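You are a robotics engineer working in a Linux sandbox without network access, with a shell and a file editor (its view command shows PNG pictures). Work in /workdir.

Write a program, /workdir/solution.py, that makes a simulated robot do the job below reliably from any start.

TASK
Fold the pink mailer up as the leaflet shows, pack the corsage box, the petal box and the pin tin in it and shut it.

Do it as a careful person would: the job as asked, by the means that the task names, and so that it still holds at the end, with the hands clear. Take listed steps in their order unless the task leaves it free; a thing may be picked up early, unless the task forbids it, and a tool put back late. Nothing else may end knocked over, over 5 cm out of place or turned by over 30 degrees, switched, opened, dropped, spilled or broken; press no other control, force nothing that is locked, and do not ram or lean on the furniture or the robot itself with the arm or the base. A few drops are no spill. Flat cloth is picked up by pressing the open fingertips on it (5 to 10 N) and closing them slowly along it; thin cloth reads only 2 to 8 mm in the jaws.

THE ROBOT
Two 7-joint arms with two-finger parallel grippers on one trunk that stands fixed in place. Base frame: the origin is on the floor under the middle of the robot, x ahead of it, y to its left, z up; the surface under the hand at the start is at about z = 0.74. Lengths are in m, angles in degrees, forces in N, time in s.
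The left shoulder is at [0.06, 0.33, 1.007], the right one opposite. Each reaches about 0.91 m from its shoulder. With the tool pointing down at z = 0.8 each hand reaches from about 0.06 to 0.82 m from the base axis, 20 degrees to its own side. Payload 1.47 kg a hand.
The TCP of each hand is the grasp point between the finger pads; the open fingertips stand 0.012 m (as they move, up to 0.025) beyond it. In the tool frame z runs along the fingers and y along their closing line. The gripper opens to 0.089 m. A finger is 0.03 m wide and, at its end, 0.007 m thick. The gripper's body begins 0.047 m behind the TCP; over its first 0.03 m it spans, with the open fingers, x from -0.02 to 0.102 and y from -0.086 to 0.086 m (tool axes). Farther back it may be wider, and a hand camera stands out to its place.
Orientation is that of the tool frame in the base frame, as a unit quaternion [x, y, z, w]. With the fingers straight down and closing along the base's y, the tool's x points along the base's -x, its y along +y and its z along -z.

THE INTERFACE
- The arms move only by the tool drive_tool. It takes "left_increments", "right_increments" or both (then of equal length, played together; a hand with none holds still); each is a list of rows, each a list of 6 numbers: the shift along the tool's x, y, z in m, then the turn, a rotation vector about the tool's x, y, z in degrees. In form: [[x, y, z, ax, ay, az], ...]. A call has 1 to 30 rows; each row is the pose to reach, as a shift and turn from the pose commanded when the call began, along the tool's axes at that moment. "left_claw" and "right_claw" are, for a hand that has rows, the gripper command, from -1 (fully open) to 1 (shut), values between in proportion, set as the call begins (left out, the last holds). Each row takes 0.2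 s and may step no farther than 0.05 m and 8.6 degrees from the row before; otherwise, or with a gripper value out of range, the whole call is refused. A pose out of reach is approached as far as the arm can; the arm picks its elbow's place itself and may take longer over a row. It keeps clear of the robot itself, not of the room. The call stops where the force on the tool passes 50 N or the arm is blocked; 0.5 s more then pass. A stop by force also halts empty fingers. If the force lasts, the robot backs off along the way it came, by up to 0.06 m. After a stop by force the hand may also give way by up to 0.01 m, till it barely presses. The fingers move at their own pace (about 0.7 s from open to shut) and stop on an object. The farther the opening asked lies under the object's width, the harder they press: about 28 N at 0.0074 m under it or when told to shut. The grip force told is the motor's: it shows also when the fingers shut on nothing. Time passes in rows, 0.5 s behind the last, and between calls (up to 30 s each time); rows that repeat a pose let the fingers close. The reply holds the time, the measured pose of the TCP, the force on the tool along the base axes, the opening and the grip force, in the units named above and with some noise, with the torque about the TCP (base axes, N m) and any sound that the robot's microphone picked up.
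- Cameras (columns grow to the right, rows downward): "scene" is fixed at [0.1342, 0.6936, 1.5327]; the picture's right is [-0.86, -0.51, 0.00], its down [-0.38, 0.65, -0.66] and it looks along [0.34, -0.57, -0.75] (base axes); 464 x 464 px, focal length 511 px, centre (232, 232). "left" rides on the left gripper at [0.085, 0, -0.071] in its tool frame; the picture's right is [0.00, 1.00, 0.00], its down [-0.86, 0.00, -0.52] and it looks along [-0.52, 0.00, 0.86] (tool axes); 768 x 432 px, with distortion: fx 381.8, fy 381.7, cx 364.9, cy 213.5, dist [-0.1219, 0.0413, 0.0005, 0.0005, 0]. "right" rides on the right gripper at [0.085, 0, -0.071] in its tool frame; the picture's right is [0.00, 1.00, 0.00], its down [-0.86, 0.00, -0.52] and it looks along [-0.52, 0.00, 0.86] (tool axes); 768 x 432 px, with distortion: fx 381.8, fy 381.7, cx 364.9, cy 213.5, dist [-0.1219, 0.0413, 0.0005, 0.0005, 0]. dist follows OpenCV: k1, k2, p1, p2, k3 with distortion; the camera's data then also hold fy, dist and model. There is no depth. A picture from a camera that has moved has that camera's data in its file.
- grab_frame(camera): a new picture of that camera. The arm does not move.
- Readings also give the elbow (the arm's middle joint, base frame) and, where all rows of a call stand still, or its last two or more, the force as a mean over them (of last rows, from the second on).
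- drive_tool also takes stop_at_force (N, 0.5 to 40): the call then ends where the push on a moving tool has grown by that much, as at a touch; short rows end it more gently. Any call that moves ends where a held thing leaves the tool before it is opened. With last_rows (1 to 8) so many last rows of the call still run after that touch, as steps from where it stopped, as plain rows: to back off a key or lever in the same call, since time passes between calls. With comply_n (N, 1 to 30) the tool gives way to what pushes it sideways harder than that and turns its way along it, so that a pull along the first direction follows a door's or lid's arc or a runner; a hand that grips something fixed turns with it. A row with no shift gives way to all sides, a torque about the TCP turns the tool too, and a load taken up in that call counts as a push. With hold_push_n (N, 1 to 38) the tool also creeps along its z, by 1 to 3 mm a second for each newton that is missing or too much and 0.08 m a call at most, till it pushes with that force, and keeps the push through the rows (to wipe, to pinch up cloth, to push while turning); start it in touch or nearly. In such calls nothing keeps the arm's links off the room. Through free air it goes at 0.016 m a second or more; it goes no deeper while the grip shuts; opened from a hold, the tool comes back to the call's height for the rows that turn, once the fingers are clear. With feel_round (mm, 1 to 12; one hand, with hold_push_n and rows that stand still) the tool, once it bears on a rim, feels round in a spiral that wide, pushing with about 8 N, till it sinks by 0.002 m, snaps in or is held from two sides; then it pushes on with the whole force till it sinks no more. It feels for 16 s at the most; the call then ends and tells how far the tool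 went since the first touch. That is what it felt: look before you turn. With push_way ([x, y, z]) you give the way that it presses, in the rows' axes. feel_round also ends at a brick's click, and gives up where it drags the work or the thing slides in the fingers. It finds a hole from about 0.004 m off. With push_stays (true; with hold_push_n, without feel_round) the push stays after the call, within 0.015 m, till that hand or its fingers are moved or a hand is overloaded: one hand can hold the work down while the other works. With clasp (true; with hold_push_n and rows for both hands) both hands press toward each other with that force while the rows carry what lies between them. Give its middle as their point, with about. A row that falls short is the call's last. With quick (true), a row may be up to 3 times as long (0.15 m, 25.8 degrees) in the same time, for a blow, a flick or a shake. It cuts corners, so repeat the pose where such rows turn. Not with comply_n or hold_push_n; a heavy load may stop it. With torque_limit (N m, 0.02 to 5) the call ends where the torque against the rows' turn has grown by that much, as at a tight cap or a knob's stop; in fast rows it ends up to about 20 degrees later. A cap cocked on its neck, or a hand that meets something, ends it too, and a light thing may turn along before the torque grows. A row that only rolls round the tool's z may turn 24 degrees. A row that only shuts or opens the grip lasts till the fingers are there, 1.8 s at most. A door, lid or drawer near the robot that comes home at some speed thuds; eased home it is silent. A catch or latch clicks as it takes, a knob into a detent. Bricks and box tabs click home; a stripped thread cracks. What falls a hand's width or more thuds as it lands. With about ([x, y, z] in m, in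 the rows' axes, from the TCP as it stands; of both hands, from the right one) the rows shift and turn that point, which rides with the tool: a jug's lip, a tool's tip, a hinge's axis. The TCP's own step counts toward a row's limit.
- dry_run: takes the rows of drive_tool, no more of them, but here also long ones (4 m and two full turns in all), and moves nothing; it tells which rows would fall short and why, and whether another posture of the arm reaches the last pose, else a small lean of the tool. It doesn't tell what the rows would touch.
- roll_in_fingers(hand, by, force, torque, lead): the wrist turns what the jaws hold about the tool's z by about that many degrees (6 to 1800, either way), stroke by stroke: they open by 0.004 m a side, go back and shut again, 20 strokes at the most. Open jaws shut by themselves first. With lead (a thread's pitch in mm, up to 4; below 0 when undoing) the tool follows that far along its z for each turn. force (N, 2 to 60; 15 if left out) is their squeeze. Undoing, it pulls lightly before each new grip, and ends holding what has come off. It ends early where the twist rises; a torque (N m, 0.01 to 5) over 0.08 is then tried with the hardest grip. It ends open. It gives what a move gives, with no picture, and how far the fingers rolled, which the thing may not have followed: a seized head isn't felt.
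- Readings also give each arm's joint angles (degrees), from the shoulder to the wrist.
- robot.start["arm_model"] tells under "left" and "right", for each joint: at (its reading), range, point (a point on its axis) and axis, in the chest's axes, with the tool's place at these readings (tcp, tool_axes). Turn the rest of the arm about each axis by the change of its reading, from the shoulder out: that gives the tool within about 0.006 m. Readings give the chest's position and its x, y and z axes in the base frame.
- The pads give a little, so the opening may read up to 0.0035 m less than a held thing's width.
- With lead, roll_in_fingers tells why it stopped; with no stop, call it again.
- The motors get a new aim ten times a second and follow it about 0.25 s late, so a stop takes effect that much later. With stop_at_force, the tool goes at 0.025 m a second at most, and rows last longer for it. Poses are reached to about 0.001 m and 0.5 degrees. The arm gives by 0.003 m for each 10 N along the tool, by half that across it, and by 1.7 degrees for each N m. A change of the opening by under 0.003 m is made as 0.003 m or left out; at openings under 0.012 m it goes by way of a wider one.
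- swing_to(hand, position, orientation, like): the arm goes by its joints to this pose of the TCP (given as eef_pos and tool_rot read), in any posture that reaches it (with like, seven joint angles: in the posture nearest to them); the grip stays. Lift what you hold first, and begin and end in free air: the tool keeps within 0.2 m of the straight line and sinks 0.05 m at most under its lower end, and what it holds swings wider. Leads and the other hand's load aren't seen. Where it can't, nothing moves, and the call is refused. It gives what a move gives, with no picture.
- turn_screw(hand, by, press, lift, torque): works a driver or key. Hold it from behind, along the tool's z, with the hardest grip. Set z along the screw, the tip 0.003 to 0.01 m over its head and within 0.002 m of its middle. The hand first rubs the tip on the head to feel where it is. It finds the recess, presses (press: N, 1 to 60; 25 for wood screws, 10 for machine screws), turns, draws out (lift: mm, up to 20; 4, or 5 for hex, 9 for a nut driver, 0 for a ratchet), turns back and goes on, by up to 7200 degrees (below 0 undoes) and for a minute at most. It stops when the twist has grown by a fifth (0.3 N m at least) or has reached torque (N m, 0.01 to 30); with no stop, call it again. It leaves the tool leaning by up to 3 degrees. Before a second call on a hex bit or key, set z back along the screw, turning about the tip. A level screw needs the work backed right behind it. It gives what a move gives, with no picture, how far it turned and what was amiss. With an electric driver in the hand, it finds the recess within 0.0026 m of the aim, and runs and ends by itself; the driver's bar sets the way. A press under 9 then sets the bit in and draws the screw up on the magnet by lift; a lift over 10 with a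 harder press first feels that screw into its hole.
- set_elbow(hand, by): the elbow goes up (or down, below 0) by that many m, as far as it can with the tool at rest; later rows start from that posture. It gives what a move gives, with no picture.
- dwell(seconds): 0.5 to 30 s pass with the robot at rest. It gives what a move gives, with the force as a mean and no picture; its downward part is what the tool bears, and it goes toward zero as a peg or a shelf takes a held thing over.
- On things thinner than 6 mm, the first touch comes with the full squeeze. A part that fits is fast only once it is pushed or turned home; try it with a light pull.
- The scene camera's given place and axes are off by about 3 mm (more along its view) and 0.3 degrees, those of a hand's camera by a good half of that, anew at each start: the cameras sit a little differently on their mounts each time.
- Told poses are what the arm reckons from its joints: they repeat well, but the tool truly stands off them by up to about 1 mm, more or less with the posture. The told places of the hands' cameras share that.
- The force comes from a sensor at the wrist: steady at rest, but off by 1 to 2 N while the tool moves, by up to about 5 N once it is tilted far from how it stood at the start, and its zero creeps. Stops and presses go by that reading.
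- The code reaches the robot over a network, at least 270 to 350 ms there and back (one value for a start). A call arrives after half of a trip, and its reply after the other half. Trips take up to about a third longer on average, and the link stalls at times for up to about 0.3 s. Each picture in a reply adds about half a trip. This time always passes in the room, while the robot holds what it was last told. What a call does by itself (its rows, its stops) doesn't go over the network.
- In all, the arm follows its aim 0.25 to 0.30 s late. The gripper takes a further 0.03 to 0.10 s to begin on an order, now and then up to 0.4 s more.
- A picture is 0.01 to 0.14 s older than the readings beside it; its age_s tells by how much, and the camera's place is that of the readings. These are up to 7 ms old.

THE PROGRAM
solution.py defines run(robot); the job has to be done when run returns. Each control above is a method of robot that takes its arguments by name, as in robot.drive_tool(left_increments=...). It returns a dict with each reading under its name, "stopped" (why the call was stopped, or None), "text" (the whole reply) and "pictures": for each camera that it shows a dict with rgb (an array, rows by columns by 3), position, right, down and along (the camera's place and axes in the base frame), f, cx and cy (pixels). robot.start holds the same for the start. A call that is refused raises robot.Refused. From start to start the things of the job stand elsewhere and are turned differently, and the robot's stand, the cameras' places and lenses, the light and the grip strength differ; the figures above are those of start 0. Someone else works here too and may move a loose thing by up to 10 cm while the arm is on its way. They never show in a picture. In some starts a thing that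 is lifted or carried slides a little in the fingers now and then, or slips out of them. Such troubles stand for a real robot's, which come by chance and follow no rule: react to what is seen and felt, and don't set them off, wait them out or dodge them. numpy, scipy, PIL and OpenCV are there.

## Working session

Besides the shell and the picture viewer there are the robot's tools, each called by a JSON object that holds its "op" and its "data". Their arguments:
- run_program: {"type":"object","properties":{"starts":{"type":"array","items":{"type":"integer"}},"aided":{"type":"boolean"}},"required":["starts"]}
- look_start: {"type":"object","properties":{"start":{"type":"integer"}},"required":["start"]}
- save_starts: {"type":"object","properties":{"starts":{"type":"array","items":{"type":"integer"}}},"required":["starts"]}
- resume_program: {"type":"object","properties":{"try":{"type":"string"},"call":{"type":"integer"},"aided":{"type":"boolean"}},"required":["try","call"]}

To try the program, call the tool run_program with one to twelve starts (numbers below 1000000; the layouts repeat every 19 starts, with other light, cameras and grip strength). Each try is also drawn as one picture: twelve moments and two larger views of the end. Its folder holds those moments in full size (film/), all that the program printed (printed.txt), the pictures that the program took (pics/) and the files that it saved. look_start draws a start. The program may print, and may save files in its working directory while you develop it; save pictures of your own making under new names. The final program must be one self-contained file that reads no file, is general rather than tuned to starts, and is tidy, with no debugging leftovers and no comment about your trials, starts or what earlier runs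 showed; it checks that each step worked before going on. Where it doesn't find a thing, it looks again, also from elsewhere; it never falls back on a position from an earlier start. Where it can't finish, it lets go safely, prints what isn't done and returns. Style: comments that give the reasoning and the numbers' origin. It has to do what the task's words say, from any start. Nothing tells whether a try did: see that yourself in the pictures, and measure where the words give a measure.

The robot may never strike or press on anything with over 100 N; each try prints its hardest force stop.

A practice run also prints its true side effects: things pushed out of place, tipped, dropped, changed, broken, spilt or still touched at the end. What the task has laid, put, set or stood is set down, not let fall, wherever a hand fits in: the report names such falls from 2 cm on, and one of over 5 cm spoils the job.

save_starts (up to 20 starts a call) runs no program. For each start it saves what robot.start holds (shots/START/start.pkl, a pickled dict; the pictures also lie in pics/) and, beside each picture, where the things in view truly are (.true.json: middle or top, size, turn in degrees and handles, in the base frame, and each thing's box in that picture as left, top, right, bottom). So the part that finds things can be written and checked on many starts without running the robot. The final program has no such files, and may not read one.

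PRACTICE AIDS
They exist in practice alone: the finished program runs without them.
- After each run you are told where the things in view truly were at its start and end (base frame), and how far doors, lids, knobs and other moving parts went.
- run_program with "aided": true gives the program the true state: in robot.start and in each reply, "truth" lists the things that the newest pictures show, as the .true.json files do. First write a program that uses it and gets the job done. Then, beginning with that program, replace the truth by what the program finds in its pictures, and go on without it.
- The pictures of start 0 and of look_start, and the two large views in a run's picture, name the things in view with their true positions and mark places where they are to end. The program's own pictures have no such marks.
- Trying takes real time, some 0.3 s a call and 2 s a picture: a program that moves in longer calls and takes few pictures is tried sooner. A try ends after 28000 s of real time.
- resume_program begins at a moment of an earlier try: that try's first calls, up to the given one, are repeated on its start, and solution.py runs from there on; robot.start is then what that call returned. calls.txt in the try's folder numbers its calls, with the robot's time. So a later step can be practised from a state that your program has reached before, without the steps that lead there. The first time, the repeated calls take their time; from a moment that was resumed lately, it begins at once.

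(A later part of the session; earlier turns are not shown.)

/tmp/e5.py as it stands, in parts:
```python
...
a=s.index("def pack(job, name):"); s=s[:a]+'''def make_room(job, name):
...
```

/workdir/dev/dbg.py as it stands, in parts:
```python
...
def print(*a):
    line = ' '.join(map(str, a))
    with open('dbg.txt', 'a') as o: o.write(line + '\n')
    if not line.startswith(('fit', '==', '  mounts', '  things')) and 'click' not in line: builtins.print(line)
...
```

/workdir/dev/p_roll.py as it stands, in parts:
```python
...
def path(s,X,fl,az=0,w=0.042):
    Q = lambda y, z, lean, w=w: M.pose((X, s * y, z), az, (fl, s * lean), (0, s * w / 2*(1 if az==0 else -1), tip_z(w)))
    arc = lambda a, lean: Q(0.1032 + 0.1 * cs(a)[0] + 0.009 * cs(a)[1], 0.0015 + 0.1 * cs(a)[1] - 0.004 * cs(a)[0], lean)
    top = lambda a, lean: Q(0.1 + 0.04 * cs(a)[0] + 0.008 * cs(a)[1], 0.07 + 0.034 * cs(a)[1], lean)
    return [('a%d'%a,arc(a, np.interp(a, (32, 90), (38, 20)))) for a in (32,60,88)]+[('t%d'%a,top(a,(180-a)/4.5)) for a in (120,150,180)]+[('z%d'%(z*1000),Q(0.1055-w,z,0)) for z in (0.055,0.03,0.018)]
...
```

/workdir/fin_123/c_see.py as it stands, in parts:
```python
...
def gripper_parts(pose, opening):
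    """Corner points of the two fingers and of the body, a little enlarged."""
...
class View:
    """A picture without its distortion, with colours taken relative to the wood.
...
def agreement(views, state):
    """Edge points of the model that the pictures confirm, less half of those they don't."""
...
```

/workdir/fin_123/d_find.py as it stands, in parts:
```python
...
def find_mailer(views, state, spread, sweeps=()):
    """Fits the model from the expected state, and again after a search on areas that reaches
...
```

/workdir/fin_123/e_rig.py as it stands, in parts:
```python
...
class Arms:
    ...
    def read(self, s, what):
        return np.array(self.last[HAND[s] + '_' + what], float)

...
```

View /tmp/a.png

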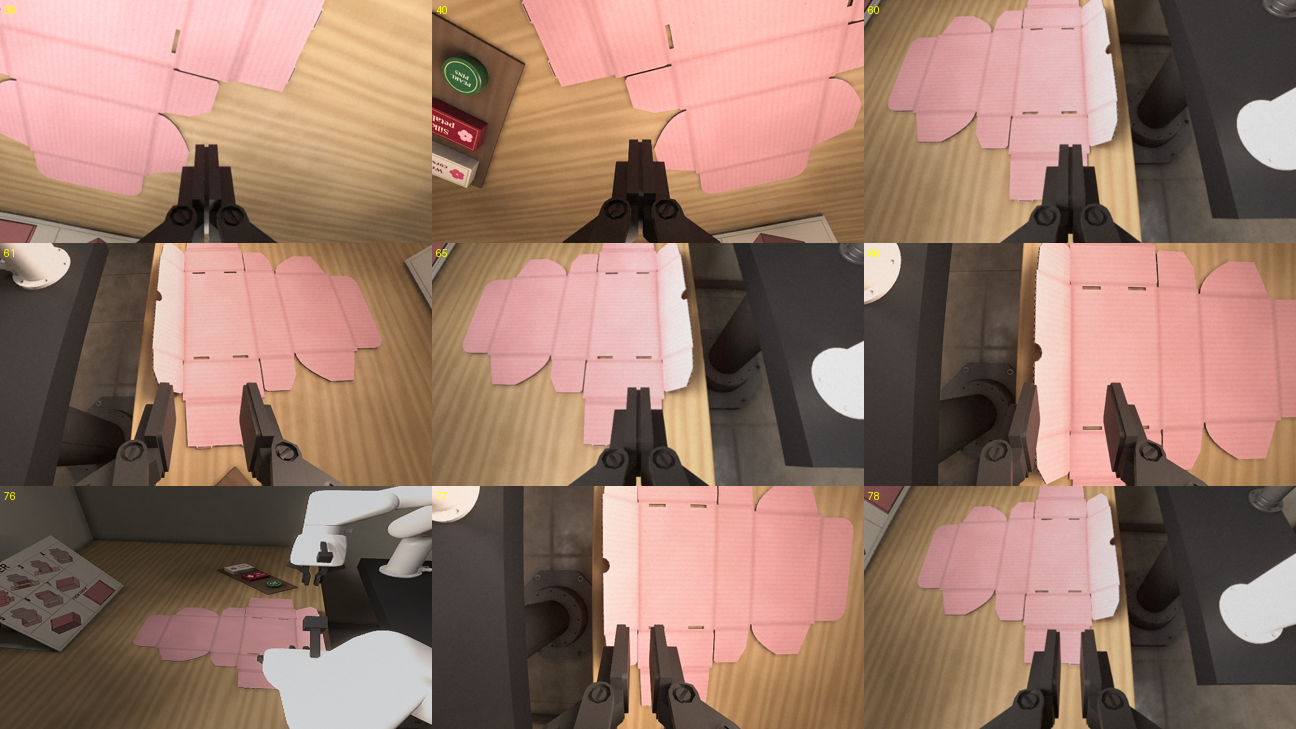

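```bash
cd /workdir; cat dev/dbg.py; cat fin/c_see.py
```

```text
# ======== development only
import pickle, sys, traceback
LOG = {'views': [], 'fits': [], 'calls': []}
NAMES = {'front wall': 'front', 'back wall': 'back', 'lid': 'lid', 'tuck flap': 'flap'}
for _s, _n in (('left', 'L'), ('right', 'R')):
    for _a, _b in (('front ear', 'front ear'), ('back ear', 'back ear'), ('outer wall', 'outer'), ('wall top', 'top'), ('inner wall', 'inner'), ('lid wing', 'wing')): NAMES[_s + ' ' + _a] = _n + ' ' + _b
SEEN = set()
import builtins
def print(*a):
    line = ' '.join(map(str, a))
    with open('dbg.txt', 'a') as o: o.write(line + '\n')
    if not line.startswith(('fit', '==', '  mounts', '  things')) and 'click' not in line: builtins.print(line)
class Spy:
    def __init__(self, robot): self.r, self.start, self.Refused, self.T, self.n, self.t = robot, robot.start, robot.Refused, {}, 0, 0
    def __getattr__(self, name):
        def f(**kw):
            r = getattr(self.r, name)(**kw); self.n += 1; self.t = r.get('time', self.t)
            for t in r.get('truth', []):
                k = t['name'].replace('pink mailer ', '')
                if k == 'pink mailer': self.T.update(x=t['centre'][0], y=t['centre'][1], psi=wrap(t['yaw'] + 90), tilt=t['tilt'])
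                elif k in NAMES and 'now' in t: self.T[NAMES[k]] = t['now']
                elif k in ITEMS: self.T[k] = (*t['centre'], t['yaw'], t['tilt'])
            if name != 'grab_frame':
                LOG['calls'].append((self.n, name, kw, {k: v for k, v in r.items() if k not in ('pictures', 'truth')}))
                fr = [x for x in traceback.extract_stack() if x.name not in ('f', 'call', 'play', 'go', 'both', '<module>', 'wrapped', '<lambda>', 'grip', 'release', 'rows_clear_of_wall')][-1]
                line = '#%d t=%.0f %s:%d' % (self.n, self.t, fr.name, fr.lineno)
                for h in ('left', 'right'):
                    p = V(*r[h + '_eef_pos']); p = Frame(self.T['x'], self.T['y'], self.T['psi']).local(p) if 'x' in self.T else p
                    line += ' | %s %s F%s w%.1f' % (h[0], np.round(p * 1000).astype(int).tolist(), np.round(r[h + '_force']).astype(int).tolist(), r[h + '_opening'] * 1000)
                line += ' | ' + ' '.join('%s=%.0f' % (short(k), v) for k, v in self.T.items() if k in PANELS and abs(v) > 1.5)
                line += ' | q %s %s' % tuple(np.round(r[h + '_joint angles']).astype(int).tolist() for h in ('left', 'right')) + ' ey%.0f' % (1000 * r['right_elbow'][1]) + (' ' + name.upper() if name != 'drive_tool' else '')
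                notes = [l for l in r['text'].split('\n') if l.strip() and 'joints allow' not in l and not l.startswith(('left_', 'right_', 'time', 'chest', 'truth', 'stops so far')) and 'as much as was asked' not in l]
                notes = [l for l in notes if not (l.startswith('hardest') and l in SEEN)]; SEEN.update(notes)
                with open('trace.txt', 'a') as o: o.write(line + ''.join('\n   >> ' + l for l in notes) + '\n')
                for l in [l for l in notes[:2] if 'clear' not in fr.name]: print('  #%d %s: %s' % (self.n, fr.name, l[:110]))
            return r
        return f
def short(k): return ''.join(w[0] for w in k.split()).upper() if ' ' in k else k
_view, _find, _calibrate = Job.view, find_mailer, calibrate
def view(self, camera, reply=None):
    v = _view(self, camera, reply); v.tag = (self.robot.n if reply is None else 0, camera)
    LOG['views'].append(dict(tag=v.tag, mount=self.mounts[camera].copy(), wood=v.wood_colour, hands=[(self.pose(s).tcp, self.pose(s).R, self.opening(s)) for s in HAND]))
    return v
Job.view = view
def find_mailer(views, state, spread, sweeps=()):
    sw = [k for c in sweeps for k in c[0]]
    fit = s, e, share, count = _find(views, state, spread, sweeps); T = SPY.T
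    LOG['fits'].append(dict(tags=[v.tag for v in views], state=dict(state), spread=spread, sweeps=sweeps, fit=(dict(s), e, share, count), truth=dict(T)))
    line = 'fit #%d q=%.2f n=%d' % (SPY.n, share, count)
    if 'x' in T:
        line += ' err %.1f %.1f %.1f' % (1e3 * (s['x'] - T['x']), 1e3 * (s['y'] - T['y']), s['psi'] - T['psi'])
        line += ''.join(' %s %.0f/%.0f' % (short(k), s.get(k, 0), T[k]) for k in PANELS if k in T and (abs(s.get(k, 0) - T[k]) > 3 or k in sw))
    else: line += ' %.3f %.3f %.1f' % (s['x'], s['y'], s['psi']) + ''.join(' %s %.0f' % (short(k), s[k]) for k in sw)
    print(line); return fit
def logged(fn):
    def wrapped(job, *a):
        print('== %s%s #%d t=%.0f' % (fn.__name__, a if a else '', SPY.n, SPY.t))
        LOG.setdefault('jobs', {})[SPY.n] = pickle.dumps({k: v for k, v in vars(job).items() if k not in ('robot', 'last', 'aim', 'edge', 'linkage', 'station')} | {'edge': job.edge and (*job.edge.o[:2], job.edge.psi), 'station': job.station and (*job.station.o[:2], job.station.psi), 'az': {s: job.aim[s].az for s in HAND}})
        if fn.__name__ in STOP_AT: raise GiveUp('stop for the test')
        r = fn(job, *a)
        if fn.__name__ == 'calibrate': print('  mounts', *[np.round(job.mounts[h] * (1e3, 1e3, 1e3, 1, 1, 1), 1) for h in HAND.values()], 'edge', np.round(job.edge.o[:2], 4), round(job.edge.psi, 1), 'err', [round(float(job.state[k] - SPY.T.get(k, 0)), 4) for k in ('x', 'y', 'psi')])
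        if fn.__name__ == 'pack': print('  things', [(n[:3], np.round(job.box.local(V(f['x'], f['y'], 0))[:2] * 1000).tolist(), n in SPY.T and np.round(Frame(SPY.T['x'], SPY.T['y'], SPY.T['psi']).local(SPY.T[n][:3]) * 1000).tolist()) for n, f in job.things.items()])
        return r
    return wrapped
for _n in 'survey calibrate lift_front crease_front fold_back fold_ears raise_side square_back roll_side pack draw_along hunt fold_lid_parts shut_lid tuck_flap'.split(): globals()[_n] = logged(globals()[_n])
def reloc(job):
    job.things.pop('petal box', None); job.relocate()
def dropper(key, y):
    name = next(n for n in ITEMS if n.startswith(key))
    def stage(job):
        _go = Job.go
        def go(self, s, *poses, **k):
            f = sys._getframe(1)
            if f.f_code.co_name == 'pack' and f.f_locals['name'] == name and 'D' in f.f_locals and len(poses) == 2 and abs(poses[1].p[2] - f.f_locals['D'].p[2] - 0.016) < 1e-6:
                Job.go = _go
                a, b = self.aim[-1], poses[0]; ya, yb = (self.box.local(P.p)[1] for P in (a, b))
                _go(self, -1, a.toward(b, min(1, (y / 1000 - ya) / (yb - ya)))); self.grip(-1, ITEMS[name].width + 0.01)
                self.robot.grab_frame(camera='left'); print('== DROPPED', name, SPY.T.get(name) and np.round(Frame(SPY.T['x'], SPY.T['y'], SPY.T['psi']).local(V(*SPY.T[name][:3])) * 1000), SPY.T.get(name, [0] * 5)[3:])
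                raise Slip('dropped for the test')
            return _go(self, s, *poses, **k)
        Job.go = go
    return stage
def putter(key, x, y, az):
    name = next(n for n in ITEMS if n.startswith(key))
    def stage(job):
        _go = Job.go
        def go(self, s, *poses, **k):
            f = sys._getframe(1)
            if f.f_code.co_name == 'pack' and f.f_locals['name'] == name and 'D' in f.f_locals and len(poses) == 2 and abs(poses[1].p[2] - f.f_locals['D'].p[2] - 0.016) < 1e-6:
                Job.go = _go
                at = self.aim[-1].at; M = self.box
                _go(self, -1, M.pose((-0.03, -0.27, 0.13), az, at=at), M.pose((x / 1000, -0.27, 0.045), az, at=at), M.pose((x / 1000, y / 1000, 0.045), az, at=at)); self.grip(-1, ITEMS[name].width + 0.01)
                _go(self, -1, M.pose((x / 1000, -0.27, 0.05), az, at=at), M.pose((-0.03, -0.27, 0.13), az, at=at), gate(M))
                print('== DROPPED', name)
                raise Slip('dropped for the test')
            return _go(self, s, *poses, **k)
        Job.go = go
    return stage
import sys
_run = run
def run(robot):
    global SPY
    SPY = Spy(robot)
    try:
        if RESUME:
            job = Job(SPY); d = pickle.loads(RESUME[1]); SPY.n = RESUME[0]
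            az = d.pop('az'); e = d.pop('edge'); st = d.pop('station', (0.44, 0.2, 0)); job.station = st and Frame(*st); vars(job).update(d); job.locked |= {k for k in PANELS if all(job.tabs.values()) and k not in ('floor', 'lid', 'flap', 'L wing', 'R wing')}; job.state.update(dict.fromkeys(job.locked, 90)); job.edge = Frame(*e)
            for f in job.things.values(): f.setdefault('z', GROUND)
            for s in HAND: job.aim[s].az = az[s]; job.sync(s)
            try:
                for st in RESUME[2]: (dropper(st.split('_')[1], float(st.split('_')[2])) if st.startswith('drop_') else putter(st.split('_')[1], *map(float, st.split('_')[2:])) if st.startswith('put_') else globals()[st])(job)
                print('done')
            except (GiveUp, Hitch) as e: print('Stopped', e)
        else: _run(SPY)
    finally: pickle.dump(LOG, open('log.pkl', 'wb'))


# ---------------------------------------------------------------- pictures

def chroma(rgb):
    """log(r/g), log(b/g) and log brightness: shade leaves the first two alone,
    and a colour cast only adds a constant to them."""
    L = np.log(cv2.GaussianBlur(rgb.astype(np.float32), (0, 0), 0.7) + 4)
    return L[..., 0] - L[..., 1], L[..., 2] - L[..., 1], L.mean(-1)


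def gripper_parts(pose, opening):
    """Corner points of the two fingers and of the body, a little enlarged."""
    def block(*levels):
        return np.array([(x, y, z) for z, xs, ys in levels for x in xs for y in ys]) @ pose.R.T + pose.tcp

    tip, w, x = tip_z(opening) + 0.002, opening / 2, (-0.017, 0.017)
    return [block((tip, x, s * V(w - 0.002, w + 0.009)), (tip - 0.012, x, s * V(w - 0.002, w + 0.016)),
                  (tip - 0.055, x, s * V(w - 0.002, w + 0.027))) for s in HAND] + [
        block((-0.035, (-0.028, 0.028), (-0.065, 0.065)), (-0.25, (-0.05, 0.05), (-0.055, 0.055)))]


class View:
    """A picture without its distortion, with colours taken relative to the wood.
    `mount` corrects the camera's told place (m) and axes (degrees), in its own axes."""

    def __init__(self, picture, mount, wood=None, blocks=()):
        self.mount = mount
        self.f, self.c = V(picture['f'], picture.get('fy', picture['f'])), V(picture['cx'], picture['cy'])
        self.rgb = np.ascontiguousarray(picture['rgb'])
        if picture.get('dist') is not None:
            K = np.array([[self.f[0], 0, self.c[0]], [0, self.f[1], self.c[1]], [0, 0, 1]])
            self.rgb = cv2.undistort(self.rgb, K, V(*picture['dist']))
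        self.told_eye = V(*picture['position'])
        self.told_axes = np.array([picture[k] for k in ('right', 'down', 'along')], float).T
        self.size = V(*self.rgb.shape[1::-1])
        self.free = np.ones(self.rgb.shape[:2], np.float32)      # 0 where a gripper hides the view
        for points in blocks:
            uv, depth = self.project(points)
            if depth.min() > 0.02:
                cv2.fillConvexPoly(self.free, cv2.convexHull(np.round(uv).astype(np.int32)), 0)
        colours = chroma(self.rgb)
        self.wood_colour = self.table_colour(colours) if wood is None else wood
        self.a, self.b, self.light = (c - float(w) for c, w in zip(colours, self.wood_colour))
        self.full = cv2.GaussianBlur(self.rgb[..., 0], (0, 0), 0.7) > 245      # red is at the camera's limit
        self.pink, self.wood, self.card = self.materials()

    def materials(self):
        """How pink and how wooden each pixel is, and a score for its being of the mailer.
        Against the wood at (0, 0), pink lies at (0.12, 0.33) and white or grey at (-0.18, 0.28)."""
        a, b, full = self.a, self.b, self.full
        pink = np.minimum.reduce([(b + 0.4 * a) / 0.34, (a + 0.17) / 0.28, (a + 0.64 * b) / 0.33])
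        # The lamp's sheen on the wood adds white, and brightness with it.
        sheen = np.clip((0.28 * b - 0.18 * a) / 0.11, 0, np.clip(self.light + 0.1, 0, 0.5))
        wood = 1.6 - np.hypot(a + 0.18 * sheen, b - 0.28 * sheen) / 0.11
        # Where red is full, only b tells anything, and pink fades to white.
        faded = np.where(full, np.maximum(pink, np.minimum((b - 0.14) / 0.24, 0.75)), pink)
        wood = np.where(full & (a < 0), (0.29 - b) / 0.08, wood)
        lit = np.clip((self.light + 2.1) / 0.4, 0, 1) * self.free
        pink, faded, wood = (np.clip(layer, 0, 1) * lit for layer in (pink, faded, wood))
        # The robot is white too, so white speaks for the mailer only where even the wood's red is full.
        glaring = (full & (b < 0.2)).mean() > 0.02
        return faded, wood, (faded if glaring else pink) - 0.6 * wood - 0.25 * self.free

    def table_colour(self, colours):
        """The wood is the yellowest of the large patches on the table in front of the robot."""
        x, y = np.meshgrid(np.linspace(0.33, 0.68, 60), np.linspace(-0.45, 0.6, 150))
        uv, depth = self.project(np.c_[x.ravel(), y.ravel(), np.full(x.size, TABLE)])
        u, v = np.round(uv[self.inside(uv) & (depth > 0.02)]).astype(int).T
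        c = np.stack([layer[v, u] for layer in colours], 1)[self.free[v, u] > 0]
        middle = np.median(c[c[:, 1] <= np.percentile(c[:, 1], 20)], 0)
        for _ in range(3):
            middle = np.median(c[np.linalg.norm(c[:, :2] - middle[:2], axis=1) < 0.12], 0)
        return middle

    @property
    def eye(self):
        return self.told_eye + self.told_axes @ self.mount[:3]

    @property
    def axes(self):
        return self.told_axes @ spin(self.mount[3:], 1)

    def project(self, points):
        q = (points - self.eye) @ self.axes
        return self.c + self.f * q[..., :2] / np.maximum(q[..., 2:], 0.01), q[..., 2]

    def rays(self, uv):
        return np.c_[(uv - self.c) / self.f, np.ones(len(uv))] @ self.axes.T

    def on_plane(self, uv, z):
        d = self.rays(np.atleast_2d(uv))
        return self.eye + d * ((z - self.eye[2]) / d[:, 2:])

    def inside(self, uv, margin=0):
        return ((uv >= margin) & (uv <= self.size - 1 - margin)).all(-1)

    def sample(self, layer, uv):
        uv = uv.astype(np.float32)
        return cv2.remap(layer, uv[..., 0], uv[..., 1], cv2.INTER_LINEAR, borderMode=cv2.BORDER_REPLICATE)

    def outline(self, polygons, shrink=1):
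        """Mask of what the polygons cover, in a picture `shrink` times smaller."""
        mask = np.zeros((int(self.size[1]) // shrink, int(self.size[0]) // shrink), np.uint8)
        uv, depth = self.project(np.concatenate(polygons))
        uv = np.round(np.clip((uv + 0.5) / shrink - 0.5, -4000, 4000) * 16).astype(np.int32)
        ends = np.cumsum([len(p) for p in polygons])
        for i, j in zip(np.r_[0, ends], ends):
            if depth[i:j].min() > 0.02:
                cv2.fillConvexPoly(mask, uv[i:j], 1, shift=4)
        return mask


def area_score(views, layers, polygons, shrink):
    """Sum of each view's layer over what the polygons cover."""
    return sum(float((layer * v.outline(polygons, shrink)).sum()) for v, layer in zip(views, layers))


def shrunk(layer, shrink):
    h, w = layer.shape[0] // shrink, layer.shape[1] // shrink
    return cv2.resize(layer[:h * shrink, :w * shrink], (w, h), interpolation=cv2.INTER_AREA)


def climb(score, state, steps, halvings):
    """Pattern search: step along each unknown while that raises the score."""
    best, steps = score(state), dict(steps)
    for _ in range(halvings + 1):
        for _ in range(12):
            before = best
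            for key, d in steps.items():
                for trial in ({**state, key: state.get(key, 0) + d}, {**state, key: state.get(key, 0) - d}):
                    s = score(trial)
                    if s > best:
                        best, state = s, trial
                        break
            if best == before:
                break
        steps = {k: d / 2 for k, d in steps.items()}
    return state, best


def rim_points(view, state):
    """The outline points at which this view should show pink giving way to something else."""
    placed, rows = place(state), []
    for i, (name, (R, t)) in enumerate(placed.items()):
        p, eye = PANELS[name], (view.eye - t) @ R
        z = CARD if eye[2] > CARD / 2 else 0
        rim, out = np.c_[p.rim, np.full(len(p.rim), z)], np.c_[p.out, np.zeros(len(p.rim))]
        along = np.c_[-p.out[:, 1], p.out[:, 0], np.zeros(len(p.rim))]
        (uv, depth), (ua, _), (uo, _), (ub, _) = (
            view.project(q @ R.T + t) for q in (rim, rim + 0.001 * along, rim + 0.001 * out, rim + V(0, 0, CARD - 2 * z)))
        n = (ua - uv)[:, ::-1] * (1, -1)
        n /= np.linalg.norm(n, axis=1)[:, None] + 1e-9
        n *= np.sign(((uo - uv) * n).sum(1))[:, None]
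        stripe = p.cut & (((ub - uv) * n).sum(1) > 3.5)
        ok = (depth > 0.04) & view.inside(uv, 5)
        rows.append(np.c_[np.full(len(uv), i), rim, uv, n, depth, stripe][ok])
    rows = np.concatenate(rows)
    if not len(rows):
        return (), (), (), ()
    uv, n, depth, stripe = rows[:, 4:6], rows[:, 6:8], rows[:, 8], rows[:, 9] > 0
    here, within, near, beyond = first_hit(
        placed, view.eye, view.rays(np.concatenate([uv + k * n for k in (0, -4, 2.5, 6)]))).reshape(4, -1)
    ok = (here > depth - 0.001) & np.isfinite(within) & (stripe | (np.isinf(near) & np.isinf(beyond)))
    ok &= view.sample(view.free, uv[:, None] + V(-4, 0, 5)[:, None] * n[:, None]).min(1) > 0.9
    return rows[ok, 0].astype(int), rows[ok, 1:4], uv[ok], n[ok]


def find_edges(view, uv, n, reach):
    """Offset along each normal of the nearest clear step down from pink, and whether there is one."""
    k = np.arange(-reach - 3, reach + 4)
    p = view.sample(view.pink, uv[:, None] + k[:, None] * n[:, None])
    m = len(k)
    step = (p[:, :m - 5] + p[:, 1:m - 4]) / 2 - (p[:, 3:m - 2] + p[:, 4:m - 1]) / 2
    at = k[2:m - 3]
    best = np.argmax(step * np.exp(-0.5 * (at / reach) ** 2), 1)
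    i = np.arange(len(uv))
    fall = np.maximum(np.stack([p[i, best + j] - p[i, best + j + 1] for j in range(4)], 1), 0)
    return at[best] + fall @ V(-1.5, -0.5, 0.5, 1.5) / (fall.sum(1) + 1e-6), step[i, best] > 0.28


def agreement(views, state):
    """Edge points of the model that the pictures confirm, less half of those they don't."""
    total = 0
    for v in views:
        _, _, uv, n = rim_points(v, state)
        if len(uv):
            offset, found = find_edges(v, uv, n, 4)
            total += (1.5 * found * np.exp(-(offset / 3) ** 2) - 0.5).sum()
    return total


def fit_edges(views, state, spread, mounts=()):
    """Least squares on the pink edges. `spread` gives the unknowns and how far each may be off;
    the camera mounts given are solved for as well. Returns the state, the standard
    error of each unknown, and the share and count of edge points that agree."""
    keys = list(spread)
    sigma = np.r_[list(spread.values()), [0.003, 0.003, 0.003, 0.3, 0.3, 0.3] * len(mounts)]
    x0 = np.concatenate([[state.get(k, 0) for k in keys], *mounts])
    x, state = x0.copy(), dict(state)

    def apply(x):
        state.update(zip(keys, x))
        for j, m in enumerate(mounts):
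            m[:] = x[len(keys) + 6 * j:][:6]
        return np.array([np.c_[R, t] for R, t in place(state).values()])

    for reach in (16, 12, 8, 5, 4, 3):
        points = []
        for v in views:
            panel, local, uv, n = rim_points(v, state)
            if len(uv):
                offset, found = find_edges(v, uv, n, reach)
                points.append((v, panel, np.c_[local, np.ones(len(uv))], uv + offset[:, None] * n, n, found))
        if not points:
            return state, dict(spread), 0.0, 0

        def misfit(x):
            T = apply(x)
            return np.concatenate([((v.project(np.einsum('nij,nj->ni', T[panel], local))[0] - goal) * n).sum(1)
                                   for v, panel, local, goal, n, _ in points])

        found = np.concatenate([p[5] for p in points])
        r = misfit(x)
        J = np.stack([(misfit(x + 0.01 * sigma * e) - r) / 0.01 for e in np.eye(len(x))], 1)
        d = np.zeros(len(x))
        for scale in (1, 0.5, 0.3):
            # Neighbouring points err alike, so ten of them count as one measurement of a pixel.
            w = 0.1 * found / (1 + ((r + J @ d) / (scale * reach)) ** 2) ** 2
            H = J.T @ (w[:, None] * J) + np.eye(len(x))
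            d = -np.linalg.solve(H, J.T @ (w * r) + (x - x0) / sigma)
        x = x + d * sigma
        agree = found & (abs(misfit(x)) < 3)
    errors = dict(zip(keys, np.sqrt(np.diag(np.linalg.inv(H))) * sigma))
    return state, errors, float(agree.mean()), int(agree.sum())
```

```bash
cd /workdir; cat fin/d_find.py; python mk.py stop=fold_back
```

```text
# ---------------------------------------------------------------- finding things

def sweep(low, high, *hinges):
    """For each hinge, the angles at which to try it."""
    return [[{name: angle} for angle in range(low, high, 4)] for name in hinges]


def find_mailer(views, state, spread, sweeps=()):
    """Fits the model from the expected state, and again after a search on areas that reaches
    much farther. The alternatives in each of the `sweeps` are then tried, so that a fold
    that failed is seen as it is. Returns state, errors, share that agrees, count."""
    layers = [shrunk(v.card, 4) for v in views]
    steps = {k: 0.04 if k in ('x', 'y') else 12 for k, d in spread.items() if k in ('x', 'y', 'psi') or d > 6}
    rough, _ = climb(lambda s: area_score(views, layers, faces(s), 4), state, steps, 3)
    fit = max((fit_edges(views, s, spread) for s in (state, rough)), key=lambda f: agreement(views, f[0]))
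    state = fit[0]
    for changes in sweeps:
        best = max(({**state, **change} for change in changes), key=lambda s: agreement(views, s))
        if agreement(views, best) > agreement(views, state) + 2:      # two points may agree by chance
            state = best
    if state is not fit[0]:
        fit = max(fit, fit_edges(views, state, spread), key=lambda f: agreement(views, f[0]))
    return fit


def search_mailer(views, state):
    """A rough place for the mailer, in its present shape, anywhere within reach. Shut, it looks
    much the same from both ends, so a heading that is known is only varied a little."""
    layers = [shrunk(v.card, 8) for v in views]

    def score(s):
        return area_score(views, layers, faces(s), 8)

    headings = state['psi'] + V(-25, 0, 25) if state else range(-90, 91, 30)
    grid = [{**state, 'x': x, 'y': y, 'psi': psi} for x in np.arange(0.3, 0.65, 0.08)
            for y in np.arange(-0.1, 0.45, 0.08) for psi in headings]
    seeds = sorted(grid, key=score)[-6:]
    return max((climb(score, s, {'x': 0.03, 'y': 0.03, 'psi': 12}, 2) for s in seeds), key=lambda r: r[1])[0]


def table_edge(views, y):
    """The table's front edge near y as a Frame on it, from where the wood ends; None if unseen."""
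    xs, ys = np.arange(0.14, 0.42, 0.001), y + np.arange(-0.3, 0.3, 0.005)
    X, Y = np.meshgrid(xs, ys)
    points = []
    for v in views:
        uv, depth = v.project(np.stack([X, Y, np.full(X.shape, TABLE)], -1))
        seen = v.inside(uv, 2) & (depth > 0.02) & (v.sample(v.free, uv) > 0.9)
        top = v.sample(v.wood * (v.light > -0.75).astype(np.float32), uv)
        rest = np.maximum(top, v.sample(v.pink * (v.light > -0.4).astype(np.float32), uv))
        for row_y, t, r, ok in zip(ys, top, rest, seen):
            # wood for 8 mm behind the edge, neither wood nor card for 15 mm before it
            rises = [i for i in np.flatnonzero((t[1:] > 0.5) & (t[:-1] <= 0.5)) if 18 <= i < len(xs) - 10
                     and ok[i - 18:i + 10].all() and t[i + 2:i + 10].mean() > 0.7 and r[i - 17:i - 2].mean() < 0.25]
            if rises:
                i = rises[0]
                points.append((xs[i] + 0.001 * (0.5 - t[i]) / (t[i + 1] - t[i]), row_y - y))
    if len(points) < 25:
        return None
    x, dy = np.array(points).T
    line = V(0, np.median(x))
    for band in (0.02, 0.006, 0.003):
        near = abs(x - np.polyval(line, dy)) < band
        if near.sum() < 20:
            return None
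        line = np.polyfit(dy[near], x[near], 1)
    return Frame(line[1], y, -math.degrees(math.atan(line[0])))


GROUND = TABLE + 0.0045    # things lie on the board (6 mm) or on the box's floor (3 mm)


class Item:
    """Something to pack: its size, its colour against the wood, and its place in the box."""

    def __init__(self, size, colour, y, lean, round_=False):
        (self.length, self.width, self.height), self.colour, self.y, self.lean = size, colour, y, lean
        self.round = round_
        if round_:
            self.base = np.array([cs(a) * self.width / 2 for a in range(0, 360, 20)])
        else:
            self.base = np.array([(1, 1), (1, -1), (-1, -1), (-1, 1)]) * V(self.length, self.width) / 2

    def faces(self, state):
        xy = self.base @ spin((0, 0, 1), state['psi'])[:2, :2].T + (state['x'], state['y'])
        low, high = (np.c_[xy, np.full(len(xy), state['z'] + z)] for z in (0, self.height))
        return [high] + [np.array([low[i - 1], low[i], high[i], high[i - 1]]) for i in range(len(xy))]

    def mask(self, view, free):
        """Its colour, with the print on it filled in."""
        found = self.colour(view, view.a * free, view.b * free).astype(np.uint8)
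        found = cv2.morphologyEx(found, cv2.MORPH_OPEN, np.ones((2, 2), np.uint8))
        return cv2.morphologyEx(found, cv2.MORPH_CLOSE, np.ones((5, 5), np.uint8))


def is_white(view, a, b):
    return (a < -0.06) & (a + b > 0.02) & (view.light > -0.5)


def is_red(view, a, b):
    """Dark red lies at a = 0.7. Its gold border and its sheen, at 0.4, are taken in from there."""
    reddish = (a > 0.31) & (view.light > -2.2)
    labels = cv2.connectedComponents(reddish.astype(np.uint8))[1]
    return np.isin(labels, labels[reddish & (a > 0.55)])


def is_green(view, a, b):
    """The tin is glossy, and pales to (-0.26, 0.2) where it mirrors the lamp.
    Wood whose red is cut off by glare looks as green as that, and is left out."""
    return (a < -0.14) & (a + b < 0.02) & (view.light > -2.2) & ~view.full


# In the order of packing. They lie side by side within 0.077 m of the middle,
# since the lid's wings come down beside them. The outer two go in with the wrist
# leaning toward the middle, which keeps the knuckles off the side walls.
# The first goes to the far end, so that the second is not carried over it.
ITEMS = {'corsage box': Item((0.08, 0.05, 0.02), is_white, 0.051, -12),
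         'petal box': Item((0.075, 0.045, 0.018), is_red, -0.0505, 8),
         'pin tin': Item((0.045, 0.045, 0.017), is_green, -0.001, 0, round_=True)}


def find_item(view, item, mailer, around=(0.45, 0), within=0.5, ground=GROUND, least=0.7):
    """Where the item lies in the area given, or None. 'match' is the overlap of its top with its colour
    patch, 'whole' whether most of that is in sight, and 'near' whether the camera is within 0.5 m.
    The mailer's walls are left out, since their shade is reddish and their cut edges are white.
    Patches of the room's grey are told by having no wood, board or card round them."""
    free = view.free > 0
    warm = free & ((view.a > -0.1) | view.full)
    if mailer:
        free &= cv2.dilate(view.outline(faces(mailer)[2:]), np.ones((9, 9), np.uint8)) == 0
    _, labels, stats, middles = cv2.connectedComponentsWithStats(item.mask(view, free))
    found = []
    for k in np.flatnonzero(stats[1:, cv2.CC_STAT_AREA] > 40) + 1:
        p = view.on_plane(middles[k], ground + item.height)[0]
        if not 0.15 < p[0] < 0.8 or np.linalg.norm(p[:2] - around) > within or view.project(p)[1] < 0.03:
            continue
        patch = np.zeros(labels.shape, np.uint8)
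        cv2.fillConvexPoly(patch, cv2.convexHull(cv2.findNonZero((labels == k).astype(np.uint8))), 1)
        patch, state = (patch > 0) & free, {'x': p[0], 'y': p[1], 'z': ground, 'psi': 0}
        if not 0.3 < patch.sum() / (view.outline(item.faces(state)).sum() + 1) < 2:
            continue

        def match(s):
            """Its sides take on the colour of what they face, so they count neither way."""
            top, body = (view.outline(item.faces(s)[:n]) > 0 for n in (1, None))
            return np.count_nonzero(top & patch) / (np.count_nonzero(top & free | patch & ~body) + 1)

        steps = {'x': 0.004, 'y': 0.004}
        if not item.round:
            state = max(({**state, 'psi': a} for a in range(0, 180, 15)), key=match)
            steps['psi'] = 6
        state, overlap = climb(match, state, steps, 3)
        body, top = view.outline(item.faces(state)), item.faces(state)[0]
        if overlap > least and warm[cv2.dilate(body, np.ones((21, 21), np.uint8)) > body].mean() > 0.2:
            whole = view.inside(view.project(top)[0]).all() and free[view.outline([top]) > 0].mean() > 0.7
            found.append({**state, 'match': overlap, 'whole': whole, 'near': view.project(p)[1] < 0.5})
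    return max(found, key=lambda f: f['match'] + 0.2 * f['whole'], default=None)


def find_askew(view, item, M):
    """A tin that has fallen into the box may stand on its edge or lean. It then fits no outline, but still shows
    its colour on about half as much as its top, some 0.035 m above the table."""
    room = np.array([M.pt(0.06 * i, 0.095 * j, 0.035) for i, j in ((1, 1), (1, -1), (-1, -1), (-1, 1))])
    v, u = np.nonzero(item.mask(view, view.outline([room]) * view.free))
    if len(u) < 0.2 * (item.width * view.f[0] / (view.eye[2] - TABLE)) ** 2:
        return None
    x, y, _ = view.on_plane(V(u.mean(), v.mean()), TABLE + 0.035)[0]
    return {'x': x, 'y': y, 'z': GROUND, 'psi': 0, 'askew': True}
2127 lines
```

{"op": "run_program", "data": {"starts": [180], "aided": true}}

```text
start 180: the program ran to its end; ended at 138 s after 66 calls; force stops 0; side effects: none; picture: runs/124_start180/film.png
truly, at the start (base frame, m): pink mailer middle [0.525, 0.245, 0.741], turned -57.0 degrees; corsage box middle [0.56, -0.264, 0.756], turned -139.0 degrees; pink mailer inside top [0.528, 0.247, 0.743], turned -57.0 degrees; petal box middle [0.504, -0.2, 0.755], turned -139.0 degrees; pin tin middle [0.449, -0.136, 0.754], turned -139.0 degrees; pink mailer front wall middle [0.447, 0.195, 0.741], turned to 0.0 degrees (shut 90.0, open 0.0); order board middle [0.504, -0.2, 0.743], turned -139.0 degrees; pink mailer right front ear middle [0.518, 0.088, 0.741], turned to -0.0 degrees (shut 90.0, open 0.0); pink mailer left front ear middle [0.378, 0.302, 0.741], turned to -0.0 degrees (shut 90.0, open 0.0); pink mailer right outer wall middle [0.599, 0.132, 0.741], turned to 0.0 degrees (shut 90.0, open 0.0); pink mailer left outer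 wall middle [0.451, 0.358, 0.741], turned to 0.0 degrees (shut 90.0, open 0.0); pink mailer right wall top middle [0.618, 0.103, 0.741], turned to 0.0 degrees (shut 90.0, open 0.0); pink mailer left wall top middle [0.432, 0.387, 0.741], turned to 0.0 degrees (shut 90.0, open 0.0); pink mailer back wall middle [0.603, 0.296, 0.741], turned to -0.0 degrees (shut 90.0, open 0.0); pink mailer right inner wall middle [0.636, 0.074, 0.741], turned to 0.0 degrees (shut 90.0, open 0.0); pink mailer left inner wall middle [0.413, 0.416, 0.741], turned to 0.0 degrees (shut 90.0, open 0.0)
truly, at the end (base frame, m): pink mailer middle [0.445, 0.197, 0.741], turned -88.0 degrees; corsage box middle [0.56, -0.264, 0.756], turned -139.0 degrees; pink mailer inside top [0.449, 0.198, 0.743], turned -88.0 degrees; petal box middle [0.504, -0.2, 0.755], turned -139.0 degrees; pin tin middle [0.449, -0.136, 0.754], turned -139.0 degrees; pink mailer left inner wall middle [0.436, 0.401, 0.742], turned to -0.0 degrees (shut 90.0, open 0.0); pink mailer right inner wall middle [0.454, -0.007, 0.742], turned to -0.0 degrees (shut 90.0, open 0.0); pink mailer left wall top middle [0.438, 0.367, 0.742], turned to 0.4 degrees (shut 90.0, open 0.0); pink mailer left front ear middle [0.362, 0.316, 0.772], turned to -36.6 degrees (shut 90.0, open 0.0); pink mailer right wall top middle [0.452, 0.028, 0.742], turned to 0.5 degrees (shut 90.0, open 0.0); pink mailer right front ear middle [0.373, 0.072, 0.772], turned to -36.6 degrees (shut 90.0, open 0.0); pink mailer left outer wall middle [0.439, 0.332, 0.742], turned to 0.0 degrees (shut 90.0, open 0.0); order board middle [0.504, -0.2, 0.743], turned -139.0 degrees; pink mailer right outer wall middle [0.451, 0.063, 0.742], turned to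 0.0 degrees (shut 90.0, open 0.0); pink mailer left back ear middle [0.531, 0.329, 0.742], turned to 0.9 degrees (shut 90.0, open 0.0); pink mailer right back ear middle [0.542, 0.074, 0.742], turned to 0.1 degrees (shut 90.0, open 0.0)
truly, parts that move: pink mailer front wall turns from 90 (shut) to 0 (open) degrees: 0 at the start, 0 to 160.1 on the way, 91 at the end; pink mailer right front ear turns from 90 (shut) to 0 (open) degrees: -0 at the start, -74.2 to -0 on the way, -36.6 at the end; pink mailer left front ear turns from 90 (shut) to 0 (open) degrees: -0 at the start, -74.2 to -0 on the way, -36.6 at the end; pink mailer right outer wall turns from 90 (shut) to 0 (open) degrees: 0 at the start, 0 to 0.1 on the way, 0 at the end; pink mailer left outer wall turns from 90 (shut) to 0 (open) degrees: 0 at the start, 0 to 0.7 on the way, 0 at the end; pink mailer right wall top turns from 90 (shut) to 0 (open) degrees: 0 at the start, 0 to 0.6 on the way, 0.5 at the end; pink mailer left wall top turns from 90 (shut) to 0 (open) degrees: 0 at the start, 0 to 0.4 on the way, 0.4 at the end; pink mailer back wall turns from 90 (shut) to 0 (open) degrees: -0 at the start, -0 to 2.8 on the way, 0 at the end
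Stopped: stop for the test. Not done: folding the mailer, packing, shutting the mailer.
```

```bash
cd /workdir; cat runs/124_start180/dbg.txt; grep -h "front [0-9]*/" runs/*/dbg.txt | grep -o "front [-0-9]*/[-0-9]*" | awk -F'[ /]' '$3<70' | sort | uniq -c | sort -k3 | head -60
```

```text
== survey #0 t=0
fit #8 q=0.83 n=272 err -2.6 0.4 0.2
== calibrate #8 t=12
fit #11 q=0.85 n=266 err -2.3 0.2 0.3
fit #18 q=0.75 n=243 err -3.7 -1.3 0.3
fit #24 q=0.73 n=252 err -3.7 -0.4 0.3
  mounts [-0.1 -1.8 -4.7 -0.  -0.1 -0.1] [-1.7  0.7 -5.  -0.1  0.1  0.1] edge [0.3075 0.2   ] 0.1 err [-0.0025, 0.0007, -0.0773]
== lift_front #32 t=53
fit #47 q=0.78 n=475 err -2.2 -0.3 -0.3 front 44/48
== crease_front(np.float64(0.0215),) #47 t=94
fit #62 q=0.94 n=602 err -2.2 0.6 0.6 front 93/91
== fold_back(np.float64(0.073),) #62 t=129
Stopped: stop for the test. Not done: folding the mailer, packing, shutting the mailer.
      1 front 0/12
      1 front 36/35
      1 front 43/44
      2 front 43/48
      2 front 44/47
      3 front 44/48
      3 front 45/48
      2 front 46/47
      8 front 46/48
      1 front 47/0
      2 front 47/47
     11 front 47/48
      2 front 48/47
      3 front 48/48
      2 front 49/47
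      4 front 49/48
      3 front 50/48
```

```bash
cd /workdir; cat runs/123_start180/pics/060_left.json | head -c 700; echo; ls runs/124_start180/pics | tr '\n' ' '; ls dev; cat > /tmp/re180.py <<'E'
import sys, pickle, json, numpy as np, cv2
sys.path.insert(0, '/workdir')
import importlib.util, glob
src = ''.join(open(f).read() for f in sorted(glob.glob('/workdir/fin/*.py')))
exec(src)
L = pickle.load(open('/workdir/runs/124_start180/log.pkl', 'rb'))
F = [f for f in L['fits'] if f['tags'][-1][0] == 47][0]
def load(run, name, tag):
    j = json.load(open('/workdir/runs/%s/pics/%s.json' % (run, name)))
    j['rgb'] = cv2.imread('/workdir/runs/%s/pics/%s.png' % (run, name))[..., ::-1]
    v = [v for v in L['views'] if v['tag'] == tag][0]
    class P: pass
    blocks = []
    for tcp, R, w in v['hands']:
        p = P(); p.tcp, p.R = tcp, R
        blocks += gripper_parts(p, w)
    return View(j, v['mount'], v['wood'], blocks)
views = [load('123_start180', n, t) for n, t in zip(('060_left', '061_right'), F['tags'])]
if __name__ == '__main__':
    print(F['state'], F['spread'], F['truth'])
    s, e, share, count = find_mailer(views, F['state'], F['spread'], F['sweeps'])
    print(s, share, count)
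    print([(a, round(agreement(views, {**s, 'front': a}))) for a in range(0, 110, 4)])
    ims = []
    for v in views:
        ims.append(np.vstack([v.rgb[..., ::-1], cv2.cvtColor((v.pink * 255).astype(np.uint8), cv2.COLOR_GRAY2BGR), cv2.cvtColor(np.clip(v.card * 128 + 128, 0, 255).astype(np.uint8), cv2.COLOR_GRAY2BGR)]))
    cv2.imwrite('/tmp/a.png', np.hstack(ims))
E
python /tmp/re180.py
```

```text
{"position": [0.4093, 0.4491, 1.0602], "right": [-1.0, -0.0038, 0.0038], "down": [-0.005, 0.9148, -0.4039], "along": [-0.002, -0.404, -0.9148], "f": 381.8, "cx": 364.9, "cy": 213.5, "fy": 381.7, "dist": [-0.1219, 0.0413, 0.0005, 0.0005, 0], "model": "radial", "age_s": 0.024}
000_left.json 000_left.png 000_right.json 000_right.png 000_scene.json 000_scene.png 004_scene.json 004_scene.png 005_right.json 005_right.png 006_left.json 006_left.png 008_left.json 008_left.png 009_right.json 009_right.png 012_left.json 012_left.png 013_right.json 013_right.png 022_left.json 022_left.png 023_right.json 023_right.png 029_left.json 029_left.png 030_right.json 030_right.png 031_left.json 031_left.png 032_right.json 032_right.png 035_left.json 035_left.png 036_right.json 036_right.png 039_left.json 039_left.png 040_right.json 040_right.png 060_left.json 060_left.png 061_right.json 061_right.png 079_left.json 079_left.png 080_right.json 080_right.png arm.py
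base.py
blank_avg.png
dbg.py
e1.py
e10.py
e2.py
e3.py
e4.py
e5.py
e6.py
e7.py
e8.py
e9.py
edges.json
geo.py
grip.py
ik1.py
lay.py
mock.py
null.py
p_col.py
p_ear.py
p_flap.py
p_in.py
p_lid.py
p_out.py
p_out2.py
p_pack.py
p_roll.py
rf.py
s1.py
s2.py
s3.py
sl.py
smoke.py
t1.py
t2.py
t3.py
t4.py
t5.py
t6.py
t7.py
t8.py
t9.py
top.py
tv.py
vis.py
x1.py
x2.py
x3.py
x4.py
{'x': np.float64(0.4455310385485618), 'y': np.float64(0.20061306459158723), 'psi': np.float64(-1.0772923757786814), 'front': 50} {'x': 0.02, 'y': 0.02, 'psi': 6, 'front': 12} {'x': 0.445, 'y': 0.199, 'psi': 2.0, 'tilt': 0, 'corsage box': (0.56, -0.264, 0.756, -139.0, 0), 'petal box': (0.504, -0.2, 0.755, -139.0, 0), 'pin tin': (0.449, -0.136, 0.754, -139.0, 0), 'L outer': 0.3, 'L top': 0.4, 'L front ear': 0.0, 'L inner': -0.0, 'L back ear': 0.9, 'front': 48.2, 'back': -0.0, 'L wing': 0.0, 'lid': 0.0, 'R outer': -0.0, 'R front ear': 0.0, 'R top': 0.5, 'R inner': -0.0, 'flap': -0.0, 'R back ear': 0.1, 'R wing': 0.0}
{'x': np.float64(0.44468179706123034), 'y': np.float64(0.19661403465452754), 'psi': np.float64(1.2221835366705691), 'front': np.float64(93.21947491176307)} 0.7628111273792094 521
[(0, 332), (4, 333), (8, 332), (12, 336), (16, 339), (20, 342), (24, 345), (28, 346), (32, 349), (36, 354), (40, 363), (44, 373), (48, 361), (52, 356), (56, 357), (60, 357), (64, 358), (68, 358), (72, 358), (76, 358), (80, 358), (84, 356), (88, 350), (92, 380), (96, 372), (100, 367), (104, 372), (108, 382)]
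```

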